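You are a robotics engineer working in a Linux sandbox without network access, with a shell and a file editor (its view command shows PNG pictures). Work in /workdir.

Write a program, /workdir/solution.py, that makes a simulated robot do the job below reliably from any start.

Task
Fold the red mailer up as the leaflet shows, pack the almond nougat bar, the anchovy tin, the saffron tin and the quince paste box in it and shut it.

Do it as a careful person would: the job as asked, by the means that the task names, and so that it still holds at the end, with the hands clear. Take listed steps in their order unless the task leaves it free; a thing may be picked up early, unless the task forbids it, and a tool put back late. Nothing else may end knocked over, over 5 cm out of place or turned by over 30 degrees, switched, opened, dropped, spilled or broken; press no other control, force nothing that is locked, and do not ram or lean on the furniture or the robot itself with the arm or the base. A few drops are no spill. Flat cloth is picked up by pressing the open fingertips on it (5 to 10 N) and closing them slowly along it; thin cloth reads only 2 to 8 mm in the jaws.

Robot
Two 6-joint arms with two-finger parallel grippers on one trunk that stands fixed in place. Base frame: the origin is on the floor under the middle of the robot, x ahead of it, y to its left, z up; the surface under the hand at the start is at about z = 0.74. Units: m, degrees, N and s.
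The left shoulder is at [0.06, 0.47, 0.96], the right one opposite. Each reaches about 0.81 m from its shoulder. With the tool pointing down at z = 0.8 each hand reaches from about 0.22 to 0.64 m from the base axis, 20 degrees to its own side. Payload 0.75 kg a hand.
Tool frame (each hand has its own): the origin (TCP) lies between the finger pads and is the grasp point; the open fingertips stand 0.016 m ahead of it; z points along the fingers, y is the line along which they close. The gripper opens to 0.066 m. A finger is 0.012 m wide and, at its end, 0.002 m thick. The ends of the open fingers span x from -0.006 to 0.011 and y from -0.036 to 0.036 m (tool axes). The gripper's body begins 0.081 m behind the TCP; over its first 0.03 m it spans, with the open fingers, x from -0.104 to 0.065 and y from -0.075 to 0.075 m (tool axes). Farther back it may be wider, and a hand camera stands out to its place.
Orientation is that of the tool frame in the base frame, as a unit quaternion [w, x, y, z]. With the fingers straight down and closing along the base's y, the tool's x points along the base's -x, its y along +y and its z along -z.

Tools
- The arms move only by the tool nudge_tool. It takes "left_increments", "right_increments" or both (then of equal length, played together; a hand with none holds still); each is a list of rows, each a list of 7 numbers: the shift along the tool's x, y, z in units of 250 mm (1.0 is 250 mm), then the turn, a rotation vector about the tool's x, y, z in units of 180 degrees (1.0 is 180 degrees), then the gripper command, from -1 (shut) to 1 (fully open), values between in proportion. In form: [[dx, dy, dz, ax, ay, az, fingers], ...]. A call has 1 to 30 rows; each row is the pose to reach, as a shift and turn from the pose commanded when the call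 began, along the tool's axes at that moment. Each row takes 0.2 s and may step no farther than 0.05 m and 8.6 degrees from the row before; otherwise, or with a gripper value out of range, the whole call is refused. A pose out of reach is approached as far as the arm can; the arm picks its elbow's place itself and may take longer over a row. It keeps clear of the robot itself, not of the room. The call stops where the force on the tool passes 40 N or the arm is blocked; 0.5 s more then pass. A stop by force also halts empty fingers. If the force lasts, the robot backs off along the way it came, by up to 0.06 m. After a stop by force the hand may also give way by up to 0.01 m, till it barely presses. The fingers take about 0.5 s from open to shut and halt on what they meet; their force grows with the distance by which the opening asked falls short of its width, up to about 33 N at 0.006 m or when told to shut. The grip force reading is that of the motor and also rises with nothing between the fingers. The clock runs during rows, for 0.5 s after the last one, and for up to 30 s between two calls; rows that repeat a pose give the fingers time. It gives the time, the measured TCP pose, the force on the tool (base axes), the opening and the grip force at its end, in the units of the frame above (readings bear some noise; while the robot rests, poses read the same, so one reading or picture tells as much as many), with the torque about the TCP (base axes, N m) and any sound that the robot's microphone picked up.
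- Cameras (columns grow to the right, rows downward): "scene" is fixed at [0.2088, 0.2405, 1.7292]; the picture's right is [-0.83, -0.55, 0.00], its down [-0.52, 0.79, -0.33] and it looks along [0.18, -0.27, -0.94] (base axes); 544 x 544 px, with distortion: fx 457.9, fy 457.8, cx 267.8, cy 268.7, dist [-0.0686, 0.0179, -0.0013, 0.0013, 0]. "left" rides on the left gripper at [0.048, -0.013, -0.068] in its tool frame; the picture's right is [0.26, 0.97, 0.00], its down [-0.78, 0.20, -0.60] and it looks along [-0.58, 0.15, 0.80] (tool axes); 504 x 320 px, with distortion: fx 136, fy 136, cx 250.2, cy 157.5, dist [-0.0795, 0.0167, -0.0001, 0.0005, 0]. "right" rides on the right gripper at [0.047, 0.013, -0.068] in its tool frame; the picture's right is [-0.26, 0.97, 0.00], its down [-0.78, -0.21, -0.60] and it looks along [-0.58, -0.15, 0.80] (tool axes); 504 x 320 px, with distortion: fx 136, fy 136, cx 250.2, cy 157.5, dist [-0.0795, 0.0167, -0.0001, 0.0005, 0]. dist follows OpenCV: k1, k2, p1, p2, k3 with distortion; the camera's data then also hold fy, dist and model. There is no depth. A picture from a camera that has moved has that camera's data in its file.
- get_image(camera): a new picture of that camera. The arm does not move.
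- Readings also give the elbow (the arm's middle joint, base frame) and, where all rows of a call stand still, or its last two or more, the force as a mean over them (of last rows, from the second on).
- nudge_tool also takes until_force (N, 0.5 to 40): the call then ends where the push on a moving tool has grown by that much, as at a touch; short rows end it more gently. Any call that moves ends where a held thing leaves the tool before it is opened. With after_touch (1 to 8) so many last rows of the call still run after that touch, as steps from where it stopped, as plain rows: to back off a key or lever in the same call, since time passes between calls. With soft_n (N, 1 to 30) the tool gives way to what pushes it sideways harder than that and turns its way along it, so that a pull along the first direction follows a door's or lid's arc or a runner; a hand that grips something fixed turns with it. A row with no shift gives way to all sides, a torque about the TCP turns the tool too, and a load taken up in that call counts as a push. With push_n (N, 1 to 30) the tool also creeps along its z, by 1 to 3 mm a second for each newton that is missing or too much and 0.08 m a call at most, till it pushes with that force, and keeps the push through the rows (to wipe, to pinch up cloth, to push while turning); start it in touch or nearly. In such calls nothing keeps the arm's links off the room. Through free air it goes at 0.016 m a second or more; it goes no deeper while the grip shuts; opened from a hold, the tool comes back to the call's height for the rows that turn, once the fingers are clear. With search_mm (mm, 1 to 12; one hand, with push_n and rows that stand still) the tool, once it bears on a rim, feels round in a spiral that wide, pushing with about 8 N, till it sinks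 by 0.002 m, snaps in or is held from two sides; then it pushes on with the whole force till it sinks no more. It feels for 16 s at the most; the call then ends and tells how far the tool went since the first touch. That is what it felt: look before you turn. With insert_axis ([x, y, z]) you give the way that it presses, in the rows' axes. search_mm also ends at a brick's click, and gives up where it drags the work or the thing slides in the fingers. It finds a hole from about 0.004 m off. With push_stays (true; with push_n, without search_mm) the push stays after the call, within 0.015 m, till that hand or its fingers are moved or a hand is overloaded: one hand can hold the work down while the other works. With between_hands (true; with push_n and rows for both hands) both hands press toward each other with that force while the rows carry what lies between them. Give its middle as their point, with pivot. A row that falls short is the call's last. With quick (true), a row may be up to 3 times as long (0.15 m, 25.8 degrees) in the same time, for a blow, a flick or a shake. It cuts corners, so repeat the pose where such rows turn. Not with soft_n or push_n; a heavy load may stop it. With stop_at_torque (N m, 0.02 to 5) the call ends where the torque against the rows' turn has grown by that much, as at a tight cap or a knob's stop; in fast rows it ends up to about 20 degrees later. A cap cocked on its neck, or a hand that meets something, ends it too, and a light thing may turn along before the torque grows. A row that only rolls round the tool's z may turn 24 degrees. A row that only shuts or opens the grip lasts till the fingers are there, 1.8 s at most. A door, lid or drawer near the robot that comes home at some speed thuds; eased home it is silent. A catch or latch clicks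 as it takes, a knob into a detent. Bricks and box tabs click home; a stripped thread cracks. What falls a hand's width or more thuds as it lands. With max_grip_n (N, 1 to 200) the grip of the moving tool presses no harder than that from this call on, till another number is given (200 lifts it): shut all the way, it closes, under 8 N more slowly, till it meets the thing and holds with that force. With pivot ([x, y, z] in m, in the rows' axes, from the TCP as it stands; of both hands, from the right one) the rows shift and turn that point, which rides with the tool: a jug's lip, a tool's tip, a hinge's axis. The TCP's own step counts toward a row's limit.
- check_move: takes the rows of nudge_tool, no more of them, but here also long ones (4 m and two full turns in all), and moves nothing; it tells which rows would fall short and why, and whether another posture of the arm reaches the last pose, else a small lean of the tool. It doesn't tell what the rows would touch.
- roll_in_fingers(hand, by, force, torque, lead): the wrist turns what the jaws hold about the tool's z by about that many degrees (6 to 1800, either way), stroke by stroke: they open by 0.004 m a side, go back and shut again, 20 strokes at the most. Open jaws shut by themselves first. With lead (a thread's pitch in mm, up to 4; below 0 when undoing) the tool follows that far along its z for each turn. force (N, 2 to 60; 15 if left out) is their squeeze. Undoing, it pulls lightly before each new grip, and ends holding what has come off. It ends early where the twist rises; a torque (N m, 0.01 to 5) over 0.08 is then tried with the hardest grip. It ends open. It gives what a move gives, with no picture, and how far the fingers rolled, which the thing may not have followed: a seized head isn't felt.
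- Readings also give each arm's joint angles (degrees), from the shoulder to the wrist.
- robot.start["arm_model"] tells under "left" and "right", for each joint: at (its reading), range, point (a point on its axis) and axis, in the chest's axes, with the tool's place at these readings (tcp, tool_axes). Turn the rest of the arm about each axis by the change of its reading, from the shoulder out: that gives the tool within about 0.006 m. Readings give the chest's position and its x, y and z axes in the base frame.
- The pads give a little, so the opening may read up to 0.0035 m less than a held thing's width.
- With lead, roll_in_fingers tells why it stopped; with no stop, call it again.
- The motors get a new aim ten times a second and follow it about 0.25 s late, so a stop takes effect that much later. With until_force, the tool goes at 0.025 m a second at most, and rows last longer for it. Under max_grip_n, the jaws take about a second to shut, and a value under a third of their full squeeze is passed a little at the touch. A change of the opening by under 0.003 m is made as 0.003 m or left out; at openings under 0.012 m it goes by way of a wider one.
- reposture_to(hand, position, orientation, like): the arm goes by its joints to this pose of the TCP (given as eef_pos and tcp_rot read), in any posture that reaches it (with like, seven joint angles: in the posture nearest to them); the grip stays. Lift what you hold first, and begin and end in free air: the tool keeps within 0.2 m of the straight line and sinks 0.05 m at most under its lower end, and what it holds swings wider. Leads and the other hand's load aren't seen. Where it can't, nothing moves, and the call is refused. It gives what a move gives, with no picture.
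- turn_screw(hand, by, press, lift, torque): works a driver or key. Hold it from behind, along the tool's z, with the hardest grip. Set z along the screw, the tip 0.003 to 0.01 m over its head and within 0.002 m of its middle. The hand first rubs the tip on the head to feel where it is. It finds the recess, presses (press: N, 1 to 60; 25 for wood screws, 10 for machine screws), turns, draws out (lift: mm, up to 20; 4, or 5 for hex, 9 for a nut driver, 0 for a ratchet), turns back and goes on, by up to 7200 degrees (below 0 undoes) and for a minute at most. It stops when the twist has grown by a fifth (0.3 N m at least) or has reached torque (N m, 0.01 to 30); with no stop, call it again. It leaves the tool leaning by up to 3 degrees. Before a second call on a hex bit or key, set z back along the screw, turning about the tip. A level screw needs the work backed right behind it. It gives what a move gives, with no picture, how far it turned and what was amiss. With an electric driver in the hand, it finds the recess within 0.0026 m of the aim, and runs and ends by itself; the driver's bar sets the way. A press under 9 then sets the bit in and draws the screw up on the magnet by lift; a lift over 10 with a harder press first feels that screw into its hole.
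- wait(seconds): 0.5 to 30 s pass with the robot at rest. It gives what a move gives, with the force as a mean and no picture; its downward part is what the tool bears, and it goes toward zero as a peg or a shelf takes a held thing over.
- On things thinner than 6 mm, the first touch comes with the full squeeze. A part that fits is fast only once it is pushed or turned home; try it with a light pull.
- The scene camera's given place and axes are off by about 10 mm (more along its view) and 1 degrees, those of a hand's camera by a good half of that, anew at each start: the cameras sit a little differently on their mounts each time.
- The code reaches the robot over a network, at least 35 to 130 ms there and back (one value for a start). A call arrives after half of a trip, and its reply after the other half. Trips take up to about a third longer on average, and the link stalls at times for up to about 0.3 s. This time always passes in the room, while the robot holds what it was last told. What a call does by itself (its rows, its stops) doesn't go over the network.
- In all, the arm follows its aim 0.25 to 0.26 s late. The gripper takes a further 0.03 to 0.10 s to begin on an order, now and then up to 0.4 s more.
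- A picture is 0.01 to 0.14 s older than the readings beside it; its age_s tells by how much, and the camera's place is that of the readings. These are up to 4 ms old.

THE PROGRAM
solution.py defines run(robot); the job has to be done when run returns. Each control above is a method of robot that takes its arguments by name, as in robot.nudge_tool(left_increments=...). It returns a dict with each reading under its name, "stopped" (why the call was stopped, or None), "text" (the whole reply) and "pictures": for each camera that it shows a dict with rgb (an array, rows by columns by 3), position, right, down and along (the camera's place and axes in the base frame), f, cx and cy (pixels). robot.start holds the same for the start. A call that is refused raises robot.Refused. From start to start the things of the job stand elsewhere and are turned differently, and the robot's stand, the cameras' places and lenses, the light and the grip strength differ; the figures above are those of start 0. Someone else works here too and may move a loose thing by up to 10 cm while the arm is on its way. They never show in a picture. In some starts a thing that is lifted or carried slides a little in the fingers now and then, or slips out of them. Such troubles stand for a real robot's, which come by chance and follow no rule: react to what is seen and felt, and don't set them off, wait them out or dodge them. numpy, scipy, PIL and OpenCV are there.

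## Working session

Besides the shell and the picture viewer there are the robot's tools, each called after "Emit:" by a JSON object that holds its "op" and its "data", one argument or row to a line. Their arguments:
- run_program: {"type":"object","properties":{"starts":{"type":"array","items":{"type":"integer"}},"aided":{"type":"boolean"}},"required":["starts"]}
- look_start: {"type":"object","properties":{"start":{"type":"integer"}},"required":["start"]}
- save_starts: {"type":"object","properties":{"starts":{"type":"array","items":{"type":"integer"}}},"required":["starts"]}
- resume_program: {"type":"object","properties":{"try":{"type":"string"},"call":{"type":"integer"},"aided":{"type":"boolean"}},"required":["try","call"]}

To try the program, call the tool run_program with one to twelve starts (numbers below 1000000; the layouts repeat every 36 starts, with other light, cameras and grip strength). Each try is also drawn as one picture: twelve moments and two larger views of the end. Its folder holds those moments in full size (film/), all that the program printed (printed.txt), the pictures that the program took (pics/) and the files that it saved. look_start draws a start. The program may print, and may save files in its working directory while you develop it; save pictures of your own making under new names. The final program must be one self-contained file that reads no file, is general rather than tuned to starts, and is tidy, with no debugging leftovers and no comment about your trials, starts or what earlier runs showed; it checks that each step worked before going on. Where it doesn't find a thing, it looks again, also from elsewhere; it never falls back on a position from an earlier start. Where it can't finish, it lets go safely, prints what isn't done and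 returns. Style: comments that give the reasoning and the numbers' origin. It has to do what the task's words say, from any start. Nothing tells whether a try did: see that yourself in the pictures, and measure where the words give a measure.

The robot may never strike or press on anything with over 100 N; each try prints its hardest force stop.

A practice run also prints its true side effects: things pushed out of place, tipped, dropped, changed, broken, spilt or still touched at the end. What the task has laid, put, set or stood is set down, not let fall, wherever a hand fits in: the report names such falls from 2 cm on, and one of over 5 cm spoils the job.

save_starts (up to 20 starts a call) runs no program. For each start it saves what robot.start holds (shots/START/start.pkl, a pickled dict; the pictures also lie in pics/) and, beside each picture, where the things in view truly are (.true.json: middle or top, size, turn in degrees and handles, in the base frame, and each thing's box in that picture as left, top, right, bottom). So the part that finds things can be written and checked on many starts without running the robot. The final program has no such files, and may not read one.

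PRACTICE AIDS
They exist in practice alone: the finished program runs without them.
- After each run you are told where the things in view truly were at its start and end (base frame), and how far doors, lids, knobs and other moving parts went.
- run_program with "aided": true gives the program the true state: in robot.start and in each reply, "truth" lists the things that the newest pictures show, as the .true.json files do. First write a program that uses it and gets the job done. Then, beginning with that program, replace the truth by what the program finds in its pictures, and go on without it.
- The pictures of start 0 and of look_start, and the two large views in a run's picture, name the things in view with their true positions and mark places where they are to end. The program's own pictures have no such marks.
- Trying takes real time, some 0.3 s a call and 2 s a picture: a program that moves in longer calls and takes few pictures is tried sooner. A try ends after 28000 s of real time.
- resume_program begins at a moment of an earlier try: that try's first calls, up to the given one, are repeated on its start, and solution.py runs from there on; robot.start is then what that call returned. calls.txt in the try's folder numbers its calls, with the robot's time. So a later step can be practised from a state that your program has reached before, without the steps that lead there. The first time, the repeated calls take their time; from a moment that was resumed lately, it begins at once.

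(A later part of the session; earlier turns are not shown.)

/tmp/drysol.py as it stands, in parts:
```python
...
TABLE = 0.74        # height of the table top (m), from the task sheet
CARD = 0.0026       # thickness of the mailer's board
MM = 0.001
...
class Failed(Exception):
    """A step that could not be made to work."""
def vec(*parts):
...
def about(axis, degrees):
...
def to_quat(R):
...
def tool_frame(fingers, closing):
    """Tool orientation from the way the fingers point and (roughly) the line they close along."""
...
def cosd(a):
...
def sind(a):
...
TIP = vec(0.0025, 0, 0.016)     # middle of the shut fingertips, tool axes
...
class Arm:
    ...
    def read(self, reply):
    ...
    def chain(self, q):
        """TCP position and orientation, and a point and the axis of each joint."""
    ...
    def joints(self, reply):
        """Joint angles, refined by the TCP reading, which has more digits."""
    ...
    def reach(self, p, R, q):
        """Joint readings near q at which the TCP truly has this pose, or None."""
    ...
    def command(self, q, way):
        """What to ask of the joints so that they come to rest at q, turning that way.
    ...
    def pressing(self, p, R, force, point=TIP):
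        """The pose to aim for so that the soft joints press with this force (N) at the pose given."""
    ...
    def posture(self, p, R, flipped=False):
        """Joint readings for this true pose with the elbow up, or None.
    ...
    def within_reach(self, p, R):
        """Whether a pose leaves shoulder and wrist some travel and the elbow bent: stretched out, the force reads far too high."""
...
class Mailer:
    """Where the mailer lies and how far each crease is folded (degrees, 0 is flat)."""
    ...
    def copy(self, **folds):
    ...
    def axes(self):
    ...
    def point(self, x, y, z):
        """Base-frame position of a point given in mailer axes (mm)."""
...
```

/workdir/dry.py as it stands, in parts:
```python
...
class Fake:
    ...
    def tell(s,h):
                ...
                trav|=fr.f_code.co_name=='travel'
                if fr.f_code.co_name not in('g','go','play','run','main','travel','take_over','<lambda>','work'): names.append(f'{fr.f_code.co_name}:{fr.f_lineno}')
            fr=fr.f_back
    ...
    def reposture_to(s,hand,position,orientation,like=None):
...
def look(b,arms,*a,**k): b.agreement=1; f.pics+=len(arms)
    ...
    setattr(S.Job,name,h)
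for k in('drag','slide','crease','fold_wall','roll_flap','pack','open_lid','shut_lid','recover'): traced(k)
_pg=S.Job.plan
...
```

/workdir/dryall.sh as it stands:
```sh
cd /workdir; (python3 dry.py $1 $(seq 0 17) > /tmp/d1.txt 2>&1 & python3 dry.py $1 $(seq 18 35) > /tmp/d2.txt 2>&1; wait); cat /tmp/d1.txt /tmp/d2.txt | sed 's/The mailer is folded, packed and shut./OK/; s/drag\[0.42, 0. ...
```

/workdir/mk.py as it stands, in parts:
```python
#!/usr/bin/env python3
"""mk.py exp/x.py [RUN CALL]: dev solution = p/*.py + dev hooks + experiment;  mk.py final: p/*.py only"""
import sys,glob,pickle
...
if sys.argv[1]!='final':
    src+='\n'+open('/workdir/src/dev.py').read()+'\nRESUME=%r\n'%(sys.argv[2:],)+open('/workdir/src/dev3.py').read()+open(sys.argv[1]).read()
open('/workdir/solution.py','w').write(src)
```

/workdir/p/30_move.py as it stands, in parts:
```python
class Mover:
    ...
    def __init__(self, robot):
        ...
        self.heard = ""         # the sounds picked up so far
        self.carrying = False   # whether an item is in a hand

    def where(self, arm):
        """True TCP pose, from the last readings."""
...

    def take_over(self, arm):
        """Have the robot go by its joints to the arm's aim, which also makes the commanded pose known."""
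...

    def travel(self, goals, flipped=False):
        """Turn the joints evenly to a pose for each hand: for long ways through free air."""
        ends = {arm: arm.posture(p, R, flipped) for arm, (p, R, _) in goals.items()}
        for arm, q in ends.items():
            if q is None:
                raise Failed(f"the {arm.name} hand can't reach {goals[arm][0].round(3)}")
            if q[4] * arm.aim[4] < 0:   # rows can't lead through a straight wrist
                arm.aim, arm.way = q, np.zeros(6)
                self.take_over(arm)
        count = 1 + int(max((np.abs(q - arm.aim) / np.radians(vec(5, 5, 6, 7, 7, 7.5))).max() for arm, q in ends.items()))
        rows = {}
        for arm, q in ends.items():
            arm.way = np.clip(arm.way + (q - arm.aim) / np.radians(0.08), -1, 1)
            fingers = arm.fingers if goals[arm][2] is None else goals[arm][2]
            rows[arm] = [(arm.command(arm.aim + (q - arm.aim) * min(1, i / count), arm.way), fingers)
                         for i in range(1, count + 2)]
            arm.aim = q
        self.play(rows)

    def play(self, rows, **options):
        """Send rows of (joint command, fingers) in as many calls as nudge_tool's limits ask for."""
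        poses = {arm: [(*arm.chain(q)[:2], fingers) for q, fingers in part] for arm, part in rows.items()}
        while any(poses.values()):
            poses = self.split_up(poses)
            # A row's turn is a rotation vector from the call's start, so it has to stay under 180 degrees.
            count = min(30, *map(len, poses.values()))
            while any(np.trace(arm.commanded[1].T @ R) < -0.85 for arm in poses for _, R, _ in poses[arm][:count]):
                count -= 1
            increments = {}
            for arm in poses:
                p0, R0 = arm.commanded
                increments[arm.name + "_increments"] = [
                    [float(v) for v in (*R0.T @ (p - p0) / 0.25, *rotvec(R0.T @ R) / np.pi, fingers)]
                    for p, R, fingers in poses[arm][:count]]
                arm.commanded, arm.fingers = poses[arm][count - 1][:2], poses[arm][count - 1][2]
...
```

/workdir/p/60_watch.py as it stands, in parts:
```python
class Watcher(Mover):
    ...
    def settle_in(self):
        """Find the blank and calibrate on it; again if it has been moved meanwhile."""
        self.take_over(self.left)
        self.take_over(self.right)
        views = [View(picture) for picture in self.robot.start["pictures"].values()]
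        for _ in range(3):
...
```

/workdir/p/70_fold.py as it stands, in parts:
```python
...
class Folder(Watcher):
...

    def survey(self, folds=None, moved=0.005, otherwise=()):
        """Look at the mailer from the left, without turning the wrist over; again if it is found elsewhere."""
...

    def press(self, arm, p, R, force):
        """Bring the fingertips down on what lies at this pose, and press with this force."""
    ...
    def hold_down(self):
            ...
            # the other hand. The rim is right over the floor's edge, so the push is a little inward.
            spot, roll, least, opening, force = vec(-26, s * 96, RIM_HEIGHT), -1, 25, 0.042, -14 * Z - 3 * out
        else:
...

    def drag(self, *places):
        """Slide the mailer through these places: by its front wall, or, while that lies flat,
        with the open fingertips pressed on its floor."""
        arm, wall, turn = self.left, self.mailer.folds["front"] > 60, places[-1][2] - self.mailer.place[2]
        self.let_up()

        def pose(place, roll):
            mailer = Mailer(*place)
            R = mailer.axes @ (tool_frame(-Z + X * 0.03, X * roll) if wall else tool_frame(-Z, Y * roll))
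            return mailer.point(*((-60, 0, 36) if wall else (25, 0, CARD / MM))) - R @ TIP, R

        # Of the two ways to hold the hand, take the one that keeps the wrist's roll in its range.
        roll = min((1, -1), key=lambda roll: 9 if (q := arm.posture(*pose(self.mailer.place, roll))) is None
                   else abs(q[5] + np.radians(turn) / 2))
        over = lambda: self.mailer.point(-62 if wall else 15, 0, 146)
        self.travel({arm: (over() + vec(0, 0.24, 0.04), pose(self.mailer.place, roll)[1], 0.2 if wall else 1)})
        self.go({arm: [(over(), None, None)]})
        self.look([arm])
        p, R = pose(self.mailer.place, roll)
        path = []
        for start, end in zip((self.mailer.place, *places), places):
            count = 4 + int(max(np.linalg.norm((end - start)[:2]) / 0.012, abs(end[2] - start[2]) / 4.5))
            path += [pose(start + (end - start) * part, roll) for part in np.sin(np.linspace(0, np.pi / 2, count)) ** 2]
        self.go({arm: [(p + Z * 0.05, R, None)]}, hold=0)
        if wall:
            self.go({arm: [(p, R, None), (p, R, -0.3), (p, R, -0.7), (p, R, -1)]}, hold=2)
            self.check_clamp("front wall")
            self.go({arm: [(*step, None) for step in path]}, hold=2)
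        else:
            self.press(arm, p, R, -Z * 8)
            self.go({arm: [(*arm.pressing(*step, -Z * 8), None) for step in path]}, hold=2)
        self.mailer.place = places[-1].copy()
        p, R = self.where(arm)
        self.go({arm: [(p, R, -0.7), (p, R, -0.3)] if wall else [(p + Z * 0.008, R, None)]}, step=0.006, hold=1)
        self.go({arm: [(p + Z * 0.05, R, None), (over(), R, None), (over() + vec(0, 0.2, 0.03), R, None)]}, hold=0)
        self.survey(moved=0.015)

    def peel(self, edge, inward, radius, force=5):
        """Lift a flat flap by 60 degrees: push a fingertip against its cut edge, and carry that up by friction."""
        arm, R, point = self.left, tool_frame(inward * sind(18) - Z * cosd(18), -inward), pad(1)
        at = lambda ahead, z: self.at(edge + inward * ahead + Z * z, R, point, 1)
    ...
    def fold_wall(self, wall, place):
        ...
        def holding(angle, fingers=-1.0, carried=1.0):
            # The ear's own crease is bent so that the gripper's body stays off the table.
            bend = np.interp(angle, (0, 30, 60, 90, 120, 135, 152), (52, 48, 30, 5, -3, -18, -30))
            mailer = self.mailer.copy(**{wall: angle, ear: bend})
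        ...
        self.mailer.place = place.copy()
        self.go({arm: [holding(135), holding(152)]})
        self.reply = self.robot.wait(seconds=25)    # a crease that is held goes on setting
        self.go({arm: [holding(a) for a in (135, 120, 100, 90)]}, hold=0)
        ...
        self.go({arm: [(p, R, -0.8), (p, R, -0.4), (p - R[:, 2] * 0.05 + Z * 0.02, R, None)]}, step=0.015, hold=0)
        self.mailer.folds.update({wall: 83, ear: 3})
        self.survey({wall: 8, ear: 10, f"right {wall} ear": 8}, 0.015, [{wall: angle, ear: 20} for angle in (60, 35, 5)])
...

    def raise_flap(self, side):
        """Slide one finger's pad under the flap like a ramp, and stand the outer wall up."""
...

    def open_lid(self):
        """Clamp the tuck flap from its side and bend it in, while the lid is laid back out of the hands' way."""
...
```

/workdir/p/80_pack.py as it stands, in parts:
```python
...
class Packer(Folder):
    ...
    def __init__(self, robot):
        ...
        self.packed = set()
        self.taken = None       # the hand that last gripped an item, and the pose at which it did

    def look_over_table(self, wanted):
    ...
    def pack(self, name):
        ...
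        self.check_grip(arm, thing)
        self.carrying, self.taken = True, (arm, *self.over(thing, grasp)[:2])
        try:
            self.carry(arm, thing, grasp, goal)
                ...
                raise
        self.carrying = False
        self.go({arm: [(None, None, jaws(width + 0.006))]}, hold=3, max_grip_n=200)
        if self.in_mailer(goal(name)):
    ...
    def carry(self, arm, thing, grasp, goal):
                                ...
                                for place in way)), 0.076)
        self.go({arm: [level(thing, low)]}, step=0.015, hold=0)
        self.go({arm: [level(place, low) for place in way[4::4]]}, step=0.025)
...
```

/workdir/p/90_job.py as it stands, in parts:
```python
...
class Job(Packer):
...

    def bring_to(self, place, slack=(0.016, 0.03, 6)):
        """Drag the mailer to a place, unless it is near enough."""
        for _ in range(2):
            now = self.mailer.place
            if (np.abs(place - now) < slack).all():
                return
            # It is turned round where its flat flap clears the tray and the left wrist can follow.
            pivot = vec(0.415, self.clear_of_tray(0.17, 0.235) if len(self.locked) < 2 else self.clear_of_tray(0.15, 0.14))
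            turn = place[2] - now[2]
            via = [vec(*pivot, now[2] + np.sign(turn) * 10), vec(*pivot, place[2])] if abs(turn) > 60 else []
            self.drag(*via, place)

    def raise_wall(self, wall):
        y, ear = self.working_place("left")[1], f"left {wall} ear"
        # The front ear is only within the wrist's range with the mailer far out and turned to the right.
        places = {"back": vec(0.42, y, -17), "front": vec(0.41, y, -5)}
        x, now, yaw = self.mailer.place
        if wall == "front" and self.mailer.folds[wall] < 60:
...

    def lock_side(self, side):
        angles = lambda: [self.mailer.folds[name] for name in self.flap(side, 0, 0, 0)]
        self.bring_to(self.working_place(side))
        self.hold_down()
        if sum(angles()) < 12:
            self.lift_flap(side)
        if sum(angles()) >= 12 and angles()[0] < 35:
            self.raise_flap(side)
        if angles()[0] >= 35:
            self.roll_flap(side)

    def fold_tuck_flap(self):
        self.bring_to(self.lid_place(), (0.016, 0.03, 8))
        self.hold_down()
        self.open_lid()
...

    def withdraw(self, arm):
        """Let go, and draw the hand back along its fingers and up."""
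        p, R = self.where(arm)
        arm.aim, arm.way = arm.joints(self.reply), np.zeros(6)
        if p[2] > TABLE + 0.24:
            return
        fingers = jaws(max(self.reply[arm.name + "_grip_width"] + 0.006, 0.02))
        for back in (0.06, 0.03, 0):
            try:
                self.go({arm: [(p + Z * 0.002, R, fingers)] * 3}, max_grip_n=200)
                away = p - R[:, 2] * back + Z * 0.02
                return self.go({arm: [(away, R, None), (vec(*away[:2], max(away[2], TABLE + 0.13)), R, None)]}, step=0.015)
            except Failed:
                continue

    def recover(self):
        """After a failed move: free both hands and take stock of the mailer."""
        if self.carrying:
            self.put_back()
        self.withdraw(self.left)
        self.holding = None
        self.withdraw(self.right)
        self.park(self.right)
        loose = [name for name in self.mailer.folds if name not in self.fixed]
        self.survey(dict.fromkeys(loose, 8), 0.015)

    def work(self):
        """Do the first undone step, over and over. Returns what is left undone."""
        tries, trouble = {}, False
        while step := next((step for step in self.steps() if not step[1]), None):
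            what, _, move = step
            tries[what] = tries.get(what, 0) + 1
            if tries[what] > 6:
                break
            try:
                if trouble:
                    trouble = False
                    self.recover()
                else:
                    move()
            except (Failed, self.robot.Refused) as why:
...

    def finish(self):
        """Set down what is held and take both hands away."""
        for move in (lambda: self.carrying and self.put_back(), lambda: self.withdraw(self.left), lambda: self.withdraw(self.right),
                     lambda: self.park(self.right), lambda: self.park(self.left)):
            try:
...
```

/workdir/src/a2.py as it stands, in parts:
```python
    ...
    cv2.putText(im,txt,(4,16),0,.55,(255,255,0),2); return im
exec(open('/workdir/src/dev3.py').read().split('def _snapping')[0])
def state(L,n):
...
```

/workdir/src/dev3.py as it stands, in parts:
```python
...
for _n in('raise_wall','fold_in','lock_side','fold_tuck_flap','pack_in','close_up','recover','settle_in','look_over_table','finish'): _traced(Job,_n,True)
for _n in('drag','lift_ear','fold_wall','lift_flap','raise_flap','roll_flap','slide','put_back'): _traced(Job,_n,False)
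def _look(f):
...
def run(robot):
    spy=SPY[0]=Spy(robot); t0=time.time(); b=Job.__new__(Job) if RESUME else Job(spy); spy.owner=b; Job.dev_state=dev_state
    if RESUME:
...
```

```bash
cd /workdir && cp -r p p_045 && python3 - <<'EOF'
import re
def sub(f,a,b):
    s=open(f).read(); assert s.count(a)==1,(f,a,s.count(a)); open(f,'w').write(s.replace(a,b))
def between(f,a,z,b):
    s=open(f).read(); i=s.index(a); j=s.index(z,i) if z else len(s); open(f,'w').write(s[:i]+b+s[j:])
# ---- moves
f='p/30_move.py'
between(f,'    def take_over','    def go(','''    def take_over(self, arm, q):
        """Have the robot go by its joints to these angles, which also makes the commanded pose known."""
        p, R = arm.chain(arm.command(q, 0))[:2]
        self.reply = self.robot.reposture_to(hand=arm.name, position=[float(v) for v in p], orientation=to_quat(R),
                                             like=[float(v) for v in np.insert(np.degrees(q), 2, 0)])
        arm.aim, arm.way, arm.commanded = q, np.zeros(6), (p, R)

''')
between(f,'    def travel','    def play(','''    def travel(self, goals, flipped=False):
        """Turn the joints evenly to a pose for each hand: for long ways through free air."""
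        ends = {}
        for arm, (p, R, fingers) in goals.items():
            q = arm.posture(p, R, flipped)
            if q is None:
                raise Failed(f"the {arm.name} hand can't reach {p.round(3)}")
            if q[4] * arm.aim[4] < 0:
                self.turn_wrist_over(arm, q)
            ends[arm] = q, arm.fingers if fingers is None else fingers
        self.swing(ends)

    def turn_wrist_over(self, arm, q):
        """Rows can't lead through a straight wrist, so that is left to the robot."""
        try:
            self.take_over(arm, q)
        except self.robot.Refused:
            # It refuses where the tool would swing wide. So the wrist is all but straightened first, high up.
            high = lambda q: vec(q[0], -0.3, 1.9, q[3], 0.2 * np.sign(q[4]), q[5])
            self.swing({arm: (high(arm.aim), arm.fingers)})
            self.take_over(arm, high(q))

    def swing(self, ends):
        """Turn the joints evenly to these angles; each hand also has a command for its fingers."""
        count = 1 + int(max((np.abs(q - arm.aim) / np.radians(vec(5, 5, 6, 7, 7, 7.5))).max() for arm, (q, _) in ends.items()))
        rows = {}
        for arm, (q, fingers) in ends.items():
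            arm.way = np.clip(arm.way + (q - arm.aim) / np.radians(0.08), -1, 1)
            rows[arm] = [(arm.command(arm.aim + (q - arm.aim) * min(1, i / count), arm.way), fingers)
                         for i in range(1, count + 2)]
            arm.aim = q
        self.play(rows)

''')
sub('p/60_watch.py','''        self.take_over(self.left)
        self.take_over(self.right)
''','''        for arm in (self.left, self.right):
            self.take_over(arm, arm.aim)
''')
# ---- folding
f='p/70_fold.py'
between(f,'    def survey','    def press(','''    def survey(self, folds=None, moved=0.005, otherwise=(), end_on=False):
        """Look at the mailer from the left, without turning the wrist over; again if it is found elsewhere.

        With `end_on` the view is along the side flap's creases, which shows their angles best."""
        arm, flipped = self.left, self.left.aim[4] < 0
        for again in range(3):
            before = self.mailer.place.copy()
            middle = self.mailer.point(0, 0, 0).clip(vec(0.36, -0.1, 0), vec(0.44, 0.3, 1)) + Z * 0.03 * again
            front = -0.04 * np.sign(cosd(before[2]))    # from right beside it, the lid would be seen edge on
            if flipped:
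                p, R = middle + vec(front, 0.22, 0.15), tool_frame(vec(0.05, -1, -0.3), -X)
            elif end_on and not again:
                p, R = middle + vec(-0.13, 0.18, 0.13), about(Z, -16) @ tool_frame(X * sind(12) - Z * cosd(12), Y)
            else:
                p, R = middle + vec(front, 0.18, 0.16), tool_frame(vec(0.1, -0.5, -1), X)
            self.travel({arm: (p, R, 1)}, flipped)
            self.look([arm, None], folds, moved, otherwise, anywhere=True)
            if self.agreement > 0.5 and np.linalg.norm((self.mailer.place - before)[:2]) < 0.03:
                return
            self.let_up()
            moved = 0.015
        if self.agreement < 0.4:
            raise Failed("the mailer wasn't found")

''')
sub(f,'-1, 25, 0.042, -14 * Z - 3 * out','-1, 25, 0.052, -24 * Z - 4 * out')
sub(f,'(0, 30, 60, 90, 120, 135, 152), (52, 48, 30, 5, -3, -18, -30)','(0, 30, 60, 90, 120, 135, 157), (52, 48, 30, 5, -3, -18, -33)')
sub(f,'''        self.go({arm: [holding(135), holding(152)]})
''','''        # The crease ends at 148 degrees, and the soft arm needs 9 more to get it there.
        self.go({arm: [holding(135), holding(157)]})
''')
sub(f,"self.mailer.folds.update({wall: 83, ear: 3})","self.mailer.folds.update({wall: 86, ear: 3})")
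between(f,'    def raise_flap','    def open_lid','''    def curl_flap(self, side):
        """Bend the flap's rim square, as a bending brake would: it then keeps about 50 degrees, and clears the ears.

        One finger slides under the inner wall, the other keeps the outer wall on the table, and the hand turns upright."""
        arm, s = self.left, SIDES[side]

        def at(finger, tilt, y, z, opening):
            # On the first side the hand leans toward the front, away from the standing back wall and lid.
            R = about(Y, -10 * (s > 0)) @ tool_frame(-Y * s * sind(tilt) - Z * cosd(tilt), Y * s)
            return self.at(vec(-33, s * y, z), R, pad(finger, opening * MM), jaws(opening * MM))

        under = lambda y, z: at(1, 50, y, z, 66)
        over = lambda *steps: [at(-1, *step) for step in steps]
        self.travel({arm: under(250, 75)})
        self.go({arm: [under(240, 30), under(232, 7)]}, step=0.02, hold=0)
        self.go({arm: [under(190, 7), *over((48, 148, 33, 36), (42, 147, 14.5, 14))]}, step=0.007, hold=2)
        self.go({arm: over((25, 146, 9.5, 12), (0, 144, 4, 12), (-15, 144, 3, 12))}, turn=5, hold=10)
        self.go({arm: over((15, 146, 14, 20), (35, 172, 48, 24), (35, 205, 95, 24))}, step=0.015, hold=0)
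        self.mailer.folds.update(self.flap(side, 3, 50, 5))
        self.survey(self.flap(side, 6, 12, 8), otherwise=[self.flap(side, 3, 15, 3), self.flap(side, 25, 25, 10)], end_on=True)

    def roll_flap(self, side):
        """Push the curled flap over the ears with one fingertip, then pinch its tabs home."""
        arm, s, folds = self.left, SIDES[side], self.mailer.folds
        out = self.mailer.axes @ Y * s
        # On the first side the wrist is near the end of its roll; the hand is turned to stay 14 degrees short of it.
        def upright(y, tilt=0.0):
            ahead = self.mailer.axes.T @ (self.mailer.point(-16, s * y, 0) - arm.shoulder)
            turn = max(0, np.degrees(np.arctan2(ahead[1], ahead[0])) + 14) if s > 0 else 0
            return about(Z, turn) @ about(X, -s * tilt) @ tool_frame(-Z, -Y)

        def at(outer, curl, opening=66, depth=5, off=np.zeros(3)):
            pose = lambda R: self.on_flap(side, -16, outer, curl, depth, R, pad(s, opening * MM), jaws(opening * MM))
            y = (pose(upright(0))[0] + off - self.mailer.point(0, 0, 0)) @ out / MM
            p, R, fingers = pose(upright(y))
            return p + off, R, fingers

        def behind(outer, gap=0, above=0, tilt=0):
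            y = 99.6 + 58 * cosd(outer) + gap
            return self.at(vec(-16, s * y, 58 * sind(outer) - 6 + above), upright(y - 33, tilt), pad(-s), 1)

        outer, curl = folds[side + " outer"], folds[side + " rim"] + folds[side + " inner"]
        self.heard = ""
        if curl > 85 and outer > 35:
            # A flap that has sprung back from an earlier try is too curled for that; the other finger stands it up.
            self.travel({arm: behind(outer, 7, 80)})
            self.go({arm: [behind(outer, 7)]}, step=0.015, hold=0)
            self.go({arm: [behind(outer + (90 - outer) * part, tilt=15 * part) for part in np.linspace(0.2, 1, 5)]}, step=0.012, hold=0)
        else:
            # These pairs of angles are the ones that a push square to the inner wall bends the creases to.
            way = [(outer + 10, curl + 5, 15), (30, 68, 15), (46, 75, 15), (62, 82, 12), (75, 92, 8), (86, 102, 5), (90, 108, 5)]
            self.travel({arm: at(outer, curl, depth=15, off=out * 0.04 + Z * 0.06)})
            self.go({arm: [at(outer, curl, depth=15, off=out * 0.03)]}, hold=0)
            self.go({arm: [at(a, max(b, curl + 5), depth=depth) for a, b, depth in way if a >= outer + 10]}, step=0.012, hold=0)
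        self.go({arm: [at(90, *step) for step in ((115, 60), (130, 50), (140, 43), (150, 35), (158, 28), (168, 19), (180, 0))]},
                step=0.008, hold=5)
        # The tabs now ride on the floor. Squeezed, the wall can't sink, so the grip is eased
        # while the fingers stroke it down.
        p, R = self.where(arm)
        for _ in range(3):
            self.go({arm: [(p, R, jaws(0.0088))]}, hold=9)
            self.go({arm: [(p - Z * 0.005, R, None)]}, step=0.002, hold=3)
            if "click" in self.heard:
                break
            self.go({arm: [(p - Z * 0.005, R, jaws(0.0125))]}, hold=3)
            self.go({arm: [(p, R, None)]}, step=0.003)
        self.go({arm: [(p, R, -0.5), (p, R, -0.2), (p + Z * 0.07, R, None), at(90, 180, 26, off=Z * 0.12 + out * 0.05)]}, step=0.02)
        # A flap whose tabs aren't home springs back to about half of each bend.
        home, sprung = self.flap(side, 90, 80, 99.5), self.flap(side, 50, 45, 60)
        folds.update(home if "click" in self.heard else sprung)
        self.survey(self.flap(side, 8, 10, 10), otherwise=[home, sprung, self.flap(side, 50, 45, 15)], end_on=True)
        if self.mailer.folds[side + " outer"] > 78:
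            home.update({name: 90 for wall in WALLS for name in (wall, f"{side} {wall} ear")})
            self.mailer.folds.update(home)
            self.fixed.update(home)
            self.locked.add(side)

''')
between(f,'    def drag','    def peel','''    def drag(self, *places):
        """Slide the mailer through these places: by its front wall, or, while that lies flat,
        with the open fingertips pressed on its floor."""
        arm, wall, turn = self.left, self.mailer.folds["front"] > 60, places[-1][2] - self.mailer.place[2]
        s = np.sign(cosd(self.mailer.place[2]))
        self.let_up()

        def pose(place):
            # Where the mailer is too far off, the hand takes it nearer to the arm's side and slants.
            mailer = Mailer(*place)
            if wall:
                spot, R = (-60, 22 * s * slant, 36), about(X, -17 * s * slant) @ tool_frame(-Z + X * 0.03, X * roll)
            else:
                spot, R = (25 - 22 * slant, 0, CARD / MM), about(Y, -15 * slant) @ tool_frame(-Z, Y * roll)
            return mailer.point(*spot) - mailer.axes @ R @ TIP, mailer.axes @ R

        # Of the two ways to hold the hand, take the one that keeps the wrist's roll in its range.
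        for slant, roll in ((slant, roll) for slant in range(3) for roll in (1, -1)):
            if all(arm.within_reach(*pose(place)) for place in (self.mailer.place, *places)):
                p, R = pose(self.mailer.place)
                if abs(arm.posture(p, R)[5] + np.radians(turn) / 2) < np.pi / 2 and arm.within_reach(p + Z * 0.11, R):
                    break
        else:
            raise Failed("the mailer is out of reach")
        over = lambda: vec(*pose(self.mailer.place)[0][:2], TABLE + 0.146) - self.mailer.axes @ X * (0.002 if wall else 0.01)
        self.travel({arm: (over() + vec(0, 0.24, 0.04), R, 0.2 if wall else 1)})
        self.go({arm: [(over(), None, None)]})
        self.look([arm])
        p, R = pose(self.mailer.place)
        path = []
        for start, end in zip((self.mailer.place, *places), places):
            count = 4 + int(max(np.linalg.norm((end - start)[:2]) / 0.012, abs(end[2] - start[2]) / 4.5))
            path += [pose(start + (end - start) * part) for part in np.sin(np.linspace(0, np.pi / 2, count)) ** 2]
        self.go({arm: [(p + Z * 0.05, R, None)]}, hold=0)
        if wall:
            self.go({arm: [(p, R, None), (p, R, -0.3), (p, R, -0.7), (p, R, -1)]}, hold=2)
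            self.check_clamp("front wall")
            self.go({arm: [(*step, None) for step in path]}, hold=2)
        else:
            self.press(arm, p, R, -Z * 8)
            self.go({arm: [(*arm.pressing(*step, -Z * 8), None) for step in path]}, hold=2)
        self.mailer.place = places[-1].copy()
        p, R = self.where(arm)
        self.go({arm: [(p, R, -0.7), (p, R, -0.3)] if wall else [(p + Z * 0.008, R, None)]}, step=0.006, hold=1)
        self.go({arm: [(p + Z * 0.05, R, None), (over(), R, None), (over() + vec(0, 0.2, 0.03), R, None)]}, hold=0)
        self.survey(moved=0.015)

''')
# ---- packing
f='p/80_pack.py'
sub(f,"        self.taken = None       # the hand that last gripped an item, and the pose at which it did\n",
      "        self.trail = []         # the way points by which the item in a hand has come\n")
sub('p/30_move.py',"        self.carrying = False   # whether an item is in a hand\n","        self.carrying = None    # the name of the hand that has an item in it\n")
sub(f,"        self.carrying, self.taken = True, (arm, *self.over(thing, grasp)[:2])\n","        self.carrying, self.trail = arm.name, [self.over(thing, grasp)]\n")
sub(f,"        self.carrying = False\n        self.go({arm: [(None, None, jaws(width","        self.carrying = None\n        self.go({arm: [(None, None, jaws(width")
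between(f,"        self.go({arm: [level(thing, low)]}",None,'''
        def onward(*points, **options):
            self.go({arm: list(points)}, **options)
            self.trail += points
            self.check_grip(arm, thing)

        onward(level(thing, low), step=0.015, hold=0)
        onward(*(level(place, low) for place in way[4::4]), step=0.025)
        if self.in_mailer(goal(name)):
            onward(level(way[-1], 0.076), step=0.02)
            self.look([arm, None], moved=0.003)
            onward(level(goal(name), 0.076), step=0.02)

    def put_back(self):
        """Take an item that is still in the fingers back the way it came, and set it down."""
        arm = getattr(self, self.carrying)
        if self.reply[arm.name + "_grip_width"] > 0.02:
            p, R, _ = self.trail[0]
            self.go({arm: self.trail[:0:-1] + [(p + Z * 0.012, R, None)]}, step=0.02, hold=0)
            self.go({arm: [(p, R, None)]}, step=0.004)
        self.carrying = None
''')
# ---- job
f='p/90_job.py'
between(f,'    def bring_to','    def raise_wall','''    def bring_to(self, place, slack=(0.016, 0.03, 6)):
        """Drag the mailer to a place, unless it is near enough."""
        for _ in range(3):
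            now = self.mailer.place
            if (np.abs(place - now) < slack).all():
                return
            # It is turned round where its flat flap clears the tray and the left wrist can follow.
            pivot = vec(0.415, self.clear_of_tray(0.17, 0.235) if len(self.locked) < 2 else self.clear_of_tray(0.15, 0.14))
            turn = place[2] - now[2]
            if abs(turn) < 60:
                self.drag(place)
            elif now[0] > 0.445 or now[1] < 0.06:
                self.drag(vec(*pivot, now[2]))
            else:
                self.drag(vec(*pivot, now[2] + np.sign(turn) * 10), vec(*pivot, place[2]), place)

''')
sub(f,'"front": vec(0.41, y, -5)}','"front": vec(0.41, y, -10)}')
between(f,'    def lock_side','    def fold_tuck_flap','''    def lock_side(self, side):
        outer = lambda: self.mailer.folds[side + " outer"]
        curl = lambda: self.mailer.folds[side + " rim"] + self.mailer.folds[side + " inner"]
        lifted = lambda: 2 * outer() + curl() >= 7      # about the height of the flap's edge in mm
        self.bring_to(self.working_place(side), (0.03, 0.04, 10))
        self.hold_down()
        if not lifted():
            self.lift_flap(side)
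        if lifted() and curl() < 35 and outer() < 25:
            self.curl_flap(side)
        if curl() >= 35 or outer() >= 25:
            self.roll_flap(side)

''')
between(f,'    def withdraw','    def finish','''    def withdraw(self, arm):
        """Let go; draw the hand back along its fingers, up, and out to its side past the lid."""
        p, R = self.where(arm)
        arm.aim, arm.way = arm.joints(self.reply), np.zeros(6)
        if p[2] > TABLE + 0.24 or not self.mailer:
            return
        fingers = jaws(max(self.reply[arm.name + "_grip_width"] + 0.006, 0.02))
        for back in (0.06, 0.03, 0):
            away = p - R[:, 2] * back + Z * 0.02
            high = vec(*away[:2], max(away[2], TABLE + 0.14))
            if all(arm.reach(point, R, arm.aim) is not None for point in (away, high)):
                break
        self.go({arm: [(p + Z * 0.002, R, fingers)] * 3}, max_grip_n=200)
        self.go({arm: [(away, R, None), (high, R, None)]}, step=0.015)
        out = self.mailer.axes @ Y * np.sign(cosd(self.mailer.place[2])) * SIDES[arm.name]
        aside = high + out * max(0, 0.18 - (high - self.mailer.point(0, 0, 0)) @ out)
        if arm.reach(aside, R, arm.aim) is not None:
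            self.go({arm: [(aside, R, None)]}, step=0.025, hold=0)

    def clear_hands(self):
        """Set down what is held, and take both hands away from the work."""
        self.holding = None
        for move in (lambda: self.carrying and self.put_back(), lambda: self.withdraw(self.left),
                     lambda: self.withdraw(self.right), lambda: self.park(self.right)):
            self.attempt("clearing the hands", move)
        self.carrying = None

    def attempt(self, what, move):
        try:
            move()
            return True
        except (Failed, self.robot.Refused) as why:
            print(f"{what}: {why}")
            return False

    def recover(self):
        """After a failed move: free both hands and take stock of the mailer."""
        self.clear_hands()
        self.survey({name: 8 for name in self.mailer.folds}, 0.015)

    def work(self):
        """Do the first undone step, over and over. Returns what is left undone."""
        tried = []
        while step := next((step for step in self.steps() if not step[1]), None):
            what, _, move = step
            tried.append(what)
            if tried.count(what) > 7:
                break
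            if not (self.attempt(what, move) or any(self.attempt("finding the mailer", self.recover) for _ in range(3))):
                break
        return [what for what, done, _ in self.steps() if not done]

''')
between(f,'    def finish','\n\ndef run','''    def finish(self):
        self.clear_hands()
        self.attempt("clearing the hands", lambda: self.park(self.left))
''')
sub('src/dev3.py',"'raise_flap'","'curl_flap'")
EOF
python3 dry.py 0 2 6 && python3 dry.py -w 0 | cut -c1-200
```

```text
start 0 [0.35, 0.148] 10.0 The mailer is folded, packed and shut.
   t 764 calls 312 pics 81 drag[0.41, 0.17, -4.0] drag[0.42, 0.1, -182.0] drag[0.35, 0.06, -5.0] anc:r4/-18 qui:r12/72 saf:r0/72 alm:r4/-18
start 2 [0.304, 0.177] -8.0 The mailer is folded, packed and shut.
   t 761 calls 312 pics 81 drag[0.41, 0.17, -4.0] drag[0.42, 0.1, -182.0] drag[0.35, 0.06, -5.0] anc:r4/-38 qui:r12/52 saf:r0/52 alm:r4/-38
start 6 [0.29, 0.251] 10.0 The mailer is folded, packed and shut.
   t 881 calls 367 pics 93 drag[0.41, 0.28, -4.0] drag[0.42, 0.18, -182.0] drag[0.35, 0.15, -5.0] drag[0.36, 0.31, -5.0] anc:r20/-62 anc:l0/0 qui:r20/28 qui:l0/0 saf:r20/28 saf:l0/0 alm:l0/-62 drag[0.35, 0.15, -5.0]
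start 0 [0.35, 0.148] 10.0   T ['survey:1010', 'swing:291'] left [44, -6, 137, -9, 38, 35] f-/RW:2
  T ['survey:1010', 'swing:291'] left [44, -6, 137, -9, 38, 35] f-/RW:-10
    ['shut_lid:1372', 'let_up:1055'] right [53, 13, 102, 18, 49, 137] hands:21
The mailer is folded, packed and shut.
   t 764 calls 312 pics 81 drag[0.41, 0.17, -4.0] drag[0.42, 0.1, -182.0] drag[0.35, 0.06, -5.0] anc:r4/-18 qui:r12/72 saf:r0/72 alm:r4/-18
```

```bash
cd /workdir && sed -i 's/"front": vec(0.41, y, -10)/"front": vec(0.41, y, -9)/' p/90_job.py && sed -i "s/'travel','take_over'/'travel','swing','turn_wrist_over','take_over'/; s/'fold_wall','roll_flap'/'fold_wall','curl_flap','roll_flap'/" dry.py && python3 dry.py -g 0 > /tmp/g.txt; grep -n "^curl_flap" -A22 /tmp/g.txt | cut -c1-190 | head -60; grep -n -B8 "RW:-10" /tmp/g.txt | cut -c1-200;  grep -n "^fold_wall" -A12 /tmp/g.txt | grep -v " T " | cut -c1-190
```

```text
105:curl_flap ('left',)
106-  T ['lock_side:1714', 'curl_flap:1258'] left [-16, 24, 117, 53, 70, -63] 
107-    ['lock_side:1714', 'curl_flap:1259'] left [-13, 34, 118, 59, 62, -72] 
108-    ['lock_side:1714', 'curl_flap:1260'] left [0, 31, 122, 67, 48, -70] f+/LI:-13
109-    ['lock_side:1714', 'curl_flap:1261'] left [34, 27, 118, -32, 36, 52] f+/LR:3 f-/front:1 f-/LFE:1
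110-    ['lock_side:1714', 'curl_flap:1262'] left [-8, 16, 120, 47, 54, -52] f+/LI:0
111-  T ['curl_flap:1264', 'survey:1010'] left [31, -14, 145, -5, 37, 19] 
112-roll_flap ('left',)
113-  T ['lock_side:1716', 'roll_flap:1296'] left [7, 13, 113, 0, 53, -166] 
114-    ['lock_side:1716', 'roll_flap:1297'] left [9, 20, 117, 0, 43, -166] 
115-    ['lock_side:1716', 'roll_flap:1298'] left [33, 26, 105, 0, 48, -156] 
116-    ['lock_side:1716', 'roll_flap:1299'] left [31, 29, 108, 0, 42, -158] f-/LFE:-5 f+/LFE:2 f+/LBE:4 f-/LBE:3
117-    ['lock_side:1716', 'roll_flap:1305'] left [30, 28, 108, 0, 42, -159] f-/LFE:-2 f-/LBE:2
118-    ['lock_side:1716', 'roll_flap:1306'] left [30, 30, 108, 0, 41, -159] f-/LFE:0 f-/LBE:1
119-    ['lock_side:1716', 'roll_flap:1311'] left [22, 11, 107, 0, 60, -166] f-/LFE:2 f-/LBE:4
120-  T ['roll_flap:1315', 'survey:1010'] left [30, -11, 141, -5, 39, -3] 
121-  T ['roll_flap:1315', 'survey:1010'] left [31, -14, 145, -5, 37, 19] 
122-drag (array([  0.415,   0.17 , -19.   ]), array([ 4.15e-01,  1.70e-01, -1.82e+02]), array([ 4.15e-01,  1.00e-01, -1.82e+02]))
123-    ['drag:1063', 'let_up:1054'] right [55, 52, 63, 2, 61, -28] 
124-    ['drag:1063', 'let_up:1055'] right [54, 41, 58, 2, 76, -27] 
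125-  T ['let_up:1056', 'park:825'] right [12, -21, 122, 0, 78, 0] 
126-  T ['bring_to:1682', 'drag:1083'] left [9, -7, 124, 0, 61, 91] 
127-    ['bring_to:1682', 'drag:1084'] left [46, 16, 102, -1, 60, 127] 
--
171:curl_flap ('right',)
172-  T ['lock_side:1714', 'curl_flap:1258'] left [-3, 28, 107, 57, 66, -41] 
173-    ['lock_side:1714', 'curl_flap:1259'] left [0, 38, 106, 63, 60, -49] 
174-    ['lock_side:1714', 'curl_flap:1260'] left [11, 37, 105, 62, 48, -40] f+/RI:-7
175-    ['lock_side:1714', 'curl_flap:1261'] left [35, 42, 85, -15, 61, 42] f-/front:2 f-/RFE:2
176-    ['lock_side:1714', 'curl_flap:1262'] left [4, 23, 106, 44, 55, -25] 
177-  T ['curl_flap:1264', 'survey:1010'] left [44, -6, 137, -9, 38, 35] f-/RW:2
178-roll_flap ('right',)
179-  T ['lock_side:1716', 'roll_flap:1296'] left [16, 18, 105, 0, 56, 14] 
180-    ['lock_side:1716', 'roll_flap:1297'] left [18, 25, 108, 0, 47, 16] 
181-    ['lock_side:1716', 'roll_flap:1298'] left [38, 36, 86, 0, 57, 36] 
182-    ['lock_side:1716', 'roll_flap:1299'] left [36, 37, 90, 0, 51, 34] f+/RFE:-8
183-    ['lock_side:1716', 'roll_flap:1305'] left [36, 35, 89, 0, 51, 34] f+/RFE:-2
184-    ['lock_side:1716', 'roll_flap:1306'] left [36, 37, 90, 0, 50, 34] f+/RFE:-4
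185-    ['lock_side:1716', 'roll_flap:1311'] left [30, 20, 94, 0, 64, 27] f+/RFE:-3
186-  T ['roll_flap:1315', 'survey:1010'] left [44, -6, 137, -9, 38, 35] f-/RW:-10
187-crease ('right wing',)
188-  T ['fold_in:1703', 'crease:1211'] *left [-7, 16, 136, -104, -81, 27] 
189-  T ['fold_in:1703', 'crease:1211'] left [-7, 16, 136, -104, -81, 27] 
190-    ['fold_in:1703', 'crease:1212'] left [7, 31, 135, -88, -74, 14] 
191-    ['fold_in:1703', 'crease:1213'] left [14, 32, 125, -85, -72, 22] f+/RW:-6
192-    ['fold_in:1703', 'crease:1215'] left [16, 33, 124, -82, -71, 23] f-/lid:-4 f-/RW:-11
193-    ['fold_in:1703', 'crease:1218'] left [13, 34, 123, -86, -72, 23] f-/lid:-6 f-/RW:-6
178-roll_flap ('right',)
179-  T ['lock_side:1716', 'roll_flap:1296'] left [16, 18, 105, 0, 56, 14] 
180-    ['lock_side:1716', 'roll_flap:1297'] left [18, 25, 108, 0, 47, 16] 
181-    ['lock_side:1716', 'roll_flap:1298'] left [38, 36, 86, 0, 57, 36] 
182-    ['lock_side:1716', 'roll_flap:1299'] left [36, 37, 90, 0, 51, 34] f+/RFE:-8
183-    ['lock_side:1716', 'roll_flap:1305'] left [36, 35, 89, 0, 51, 34] f+/RFE:-2
184-    ['lock_side:1716', 'roll_flap:1306'] left [36, 37, 90, 0, 50, 34] f+/RFE:-4
185-    ['lock_side:1716', 'roll_flap:1311'] left [30, 20, 94, 0, 64, 27] f+/RFE:-3
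186:  T ['roll_flap:1315', 'survey:1010'] left [44, -6, 137, -9, 38, 35] f-/RW:-10
22:fold_wall ('back', array([  0.42,   0.17, -17.  ]))
23-    ['raise_wall:1697', 'fold_wall:1162'] left [10, -1, 114, 20, 60, 11] 
26-    ['raise_wall:1697', 'fold_wall:1164'] left [4, 37, 105, -133, -62, 155] 
27-    ['raise_wall:1697', 'fold_wall:1165'] left [11, 38, 101, -130, -60, 161] f+/LBE:-4
28-    ['raise_wall:1697', 'fold_wall:1166'] left [9, 40, 103, -130, -60, 157] f+/LBE:4
29-    ['fold_wall:1168', 'let_up:1054'] right [53, 49, 69, 4, 59, -50] 
30-    ['fold_wall:1168', 'let_up:1055'] right [52, 38, 64, 4, 74, -49] 
32-    ['raise_wall:1697', 'fold_wall:1170'] left [0, 54, 87, -108, -81, 6] 
33-    ['raise_wall:1697', 'fold_wall:1173'] left [5, 44, 95, -118, -65, -32] 
34-    ['raise_wall:1697', 'fold_wall:1175'] left [2, 57, 79, -111, -83, 43] cube/table:1
--
53:fold_wall ('front', array([ 0.41,  0.17, -9.  ]))
54-    ['raise_wall:1697', 'fold_wall:1162'] left [6, 4, 108, 19, 71, -18] 
57-    ['raise_wall:1697', 'fold_wall:1164'] left [-1, 25, 136, -98, -42, -86] 
58-    ['raise_wall:1697', 'fold_wall:1165'] left [10, 22, 139, -87, -38, -86] f-/LFE:-4
59-    ['raise_wall:1697', 'fold_wall:1166'] left [6, 26, 137, -88, -39, -90] f-/LFE:4
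60-    ['fold_wall:1168', 'let_up:1054'] right [57, 51, 65, 2, 60, -17] 
61-    ['fold_wall:1168', 'let_up:1055'] right [56, 40, 61, 1, 74, -17] 
63-    ['raise_wall:1697', 'fold_wall:1170'] left [-2, 47, 108, -114, -81, 55] f+/LFE:1
64-    ['raise_wall:1697', 'fold_wall:1173'] left [4, 38, 109, -121, -65, 109] 
65-    ['raise_wall:1697', 'fold_wall:1175'] left [-3, 43, 115, -112, -77, 20] 
```

```bash
cd /workdir && python3 - <<'EOF'
def sub(f,a,b):
    s=open(f).read(); assert s.count(a)==1,(f,a,s.count(a)); open(f,'w').write(s.replace(a,b))
f='p/70_fold.py'
sub(f,"off=Z * 0.12 + out * 0.05)]","off=Z * 0.12 + out * 0.11)]")
sub(f,"(35, 205, 95, 24))","(35, 215, 95, 24))")
sub(f,"vec(-0.13, 0.18, 0.13)","vec(-0.13, 0.2, 0.13)")
f='src/dev3.py'
sub(f,"""    spy=SPY[0]=Spy(robot); t0=time.time();""","""    global RESUME
    t=robot.start.get('time',1e9); RESUME=min(RESUME,key=lambda r:abs(r[2]-t)) if RESUME and t>1 else []
    spy=SPY[0]=Spy(robot); t0=time.time();""")
sub('mk.py',"%(sys.argv[2:],)","%([(r,n,[x for x in pickle.load(open(f'/workdir/runs/{r}/log.pkl','rb')) if x['n']==int(n)][0]['r']['time']) for r,n in zip(sys.argv[2::2],sys.argv[3::2])],)")
EOF
bash dryall.sh -w 330 | head -40; ./tr.sh 045 49 385 430
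```

```text
Still running in the background as job /tmp/bash_jobs.1000/c424548b2edc (pid 8900).
```

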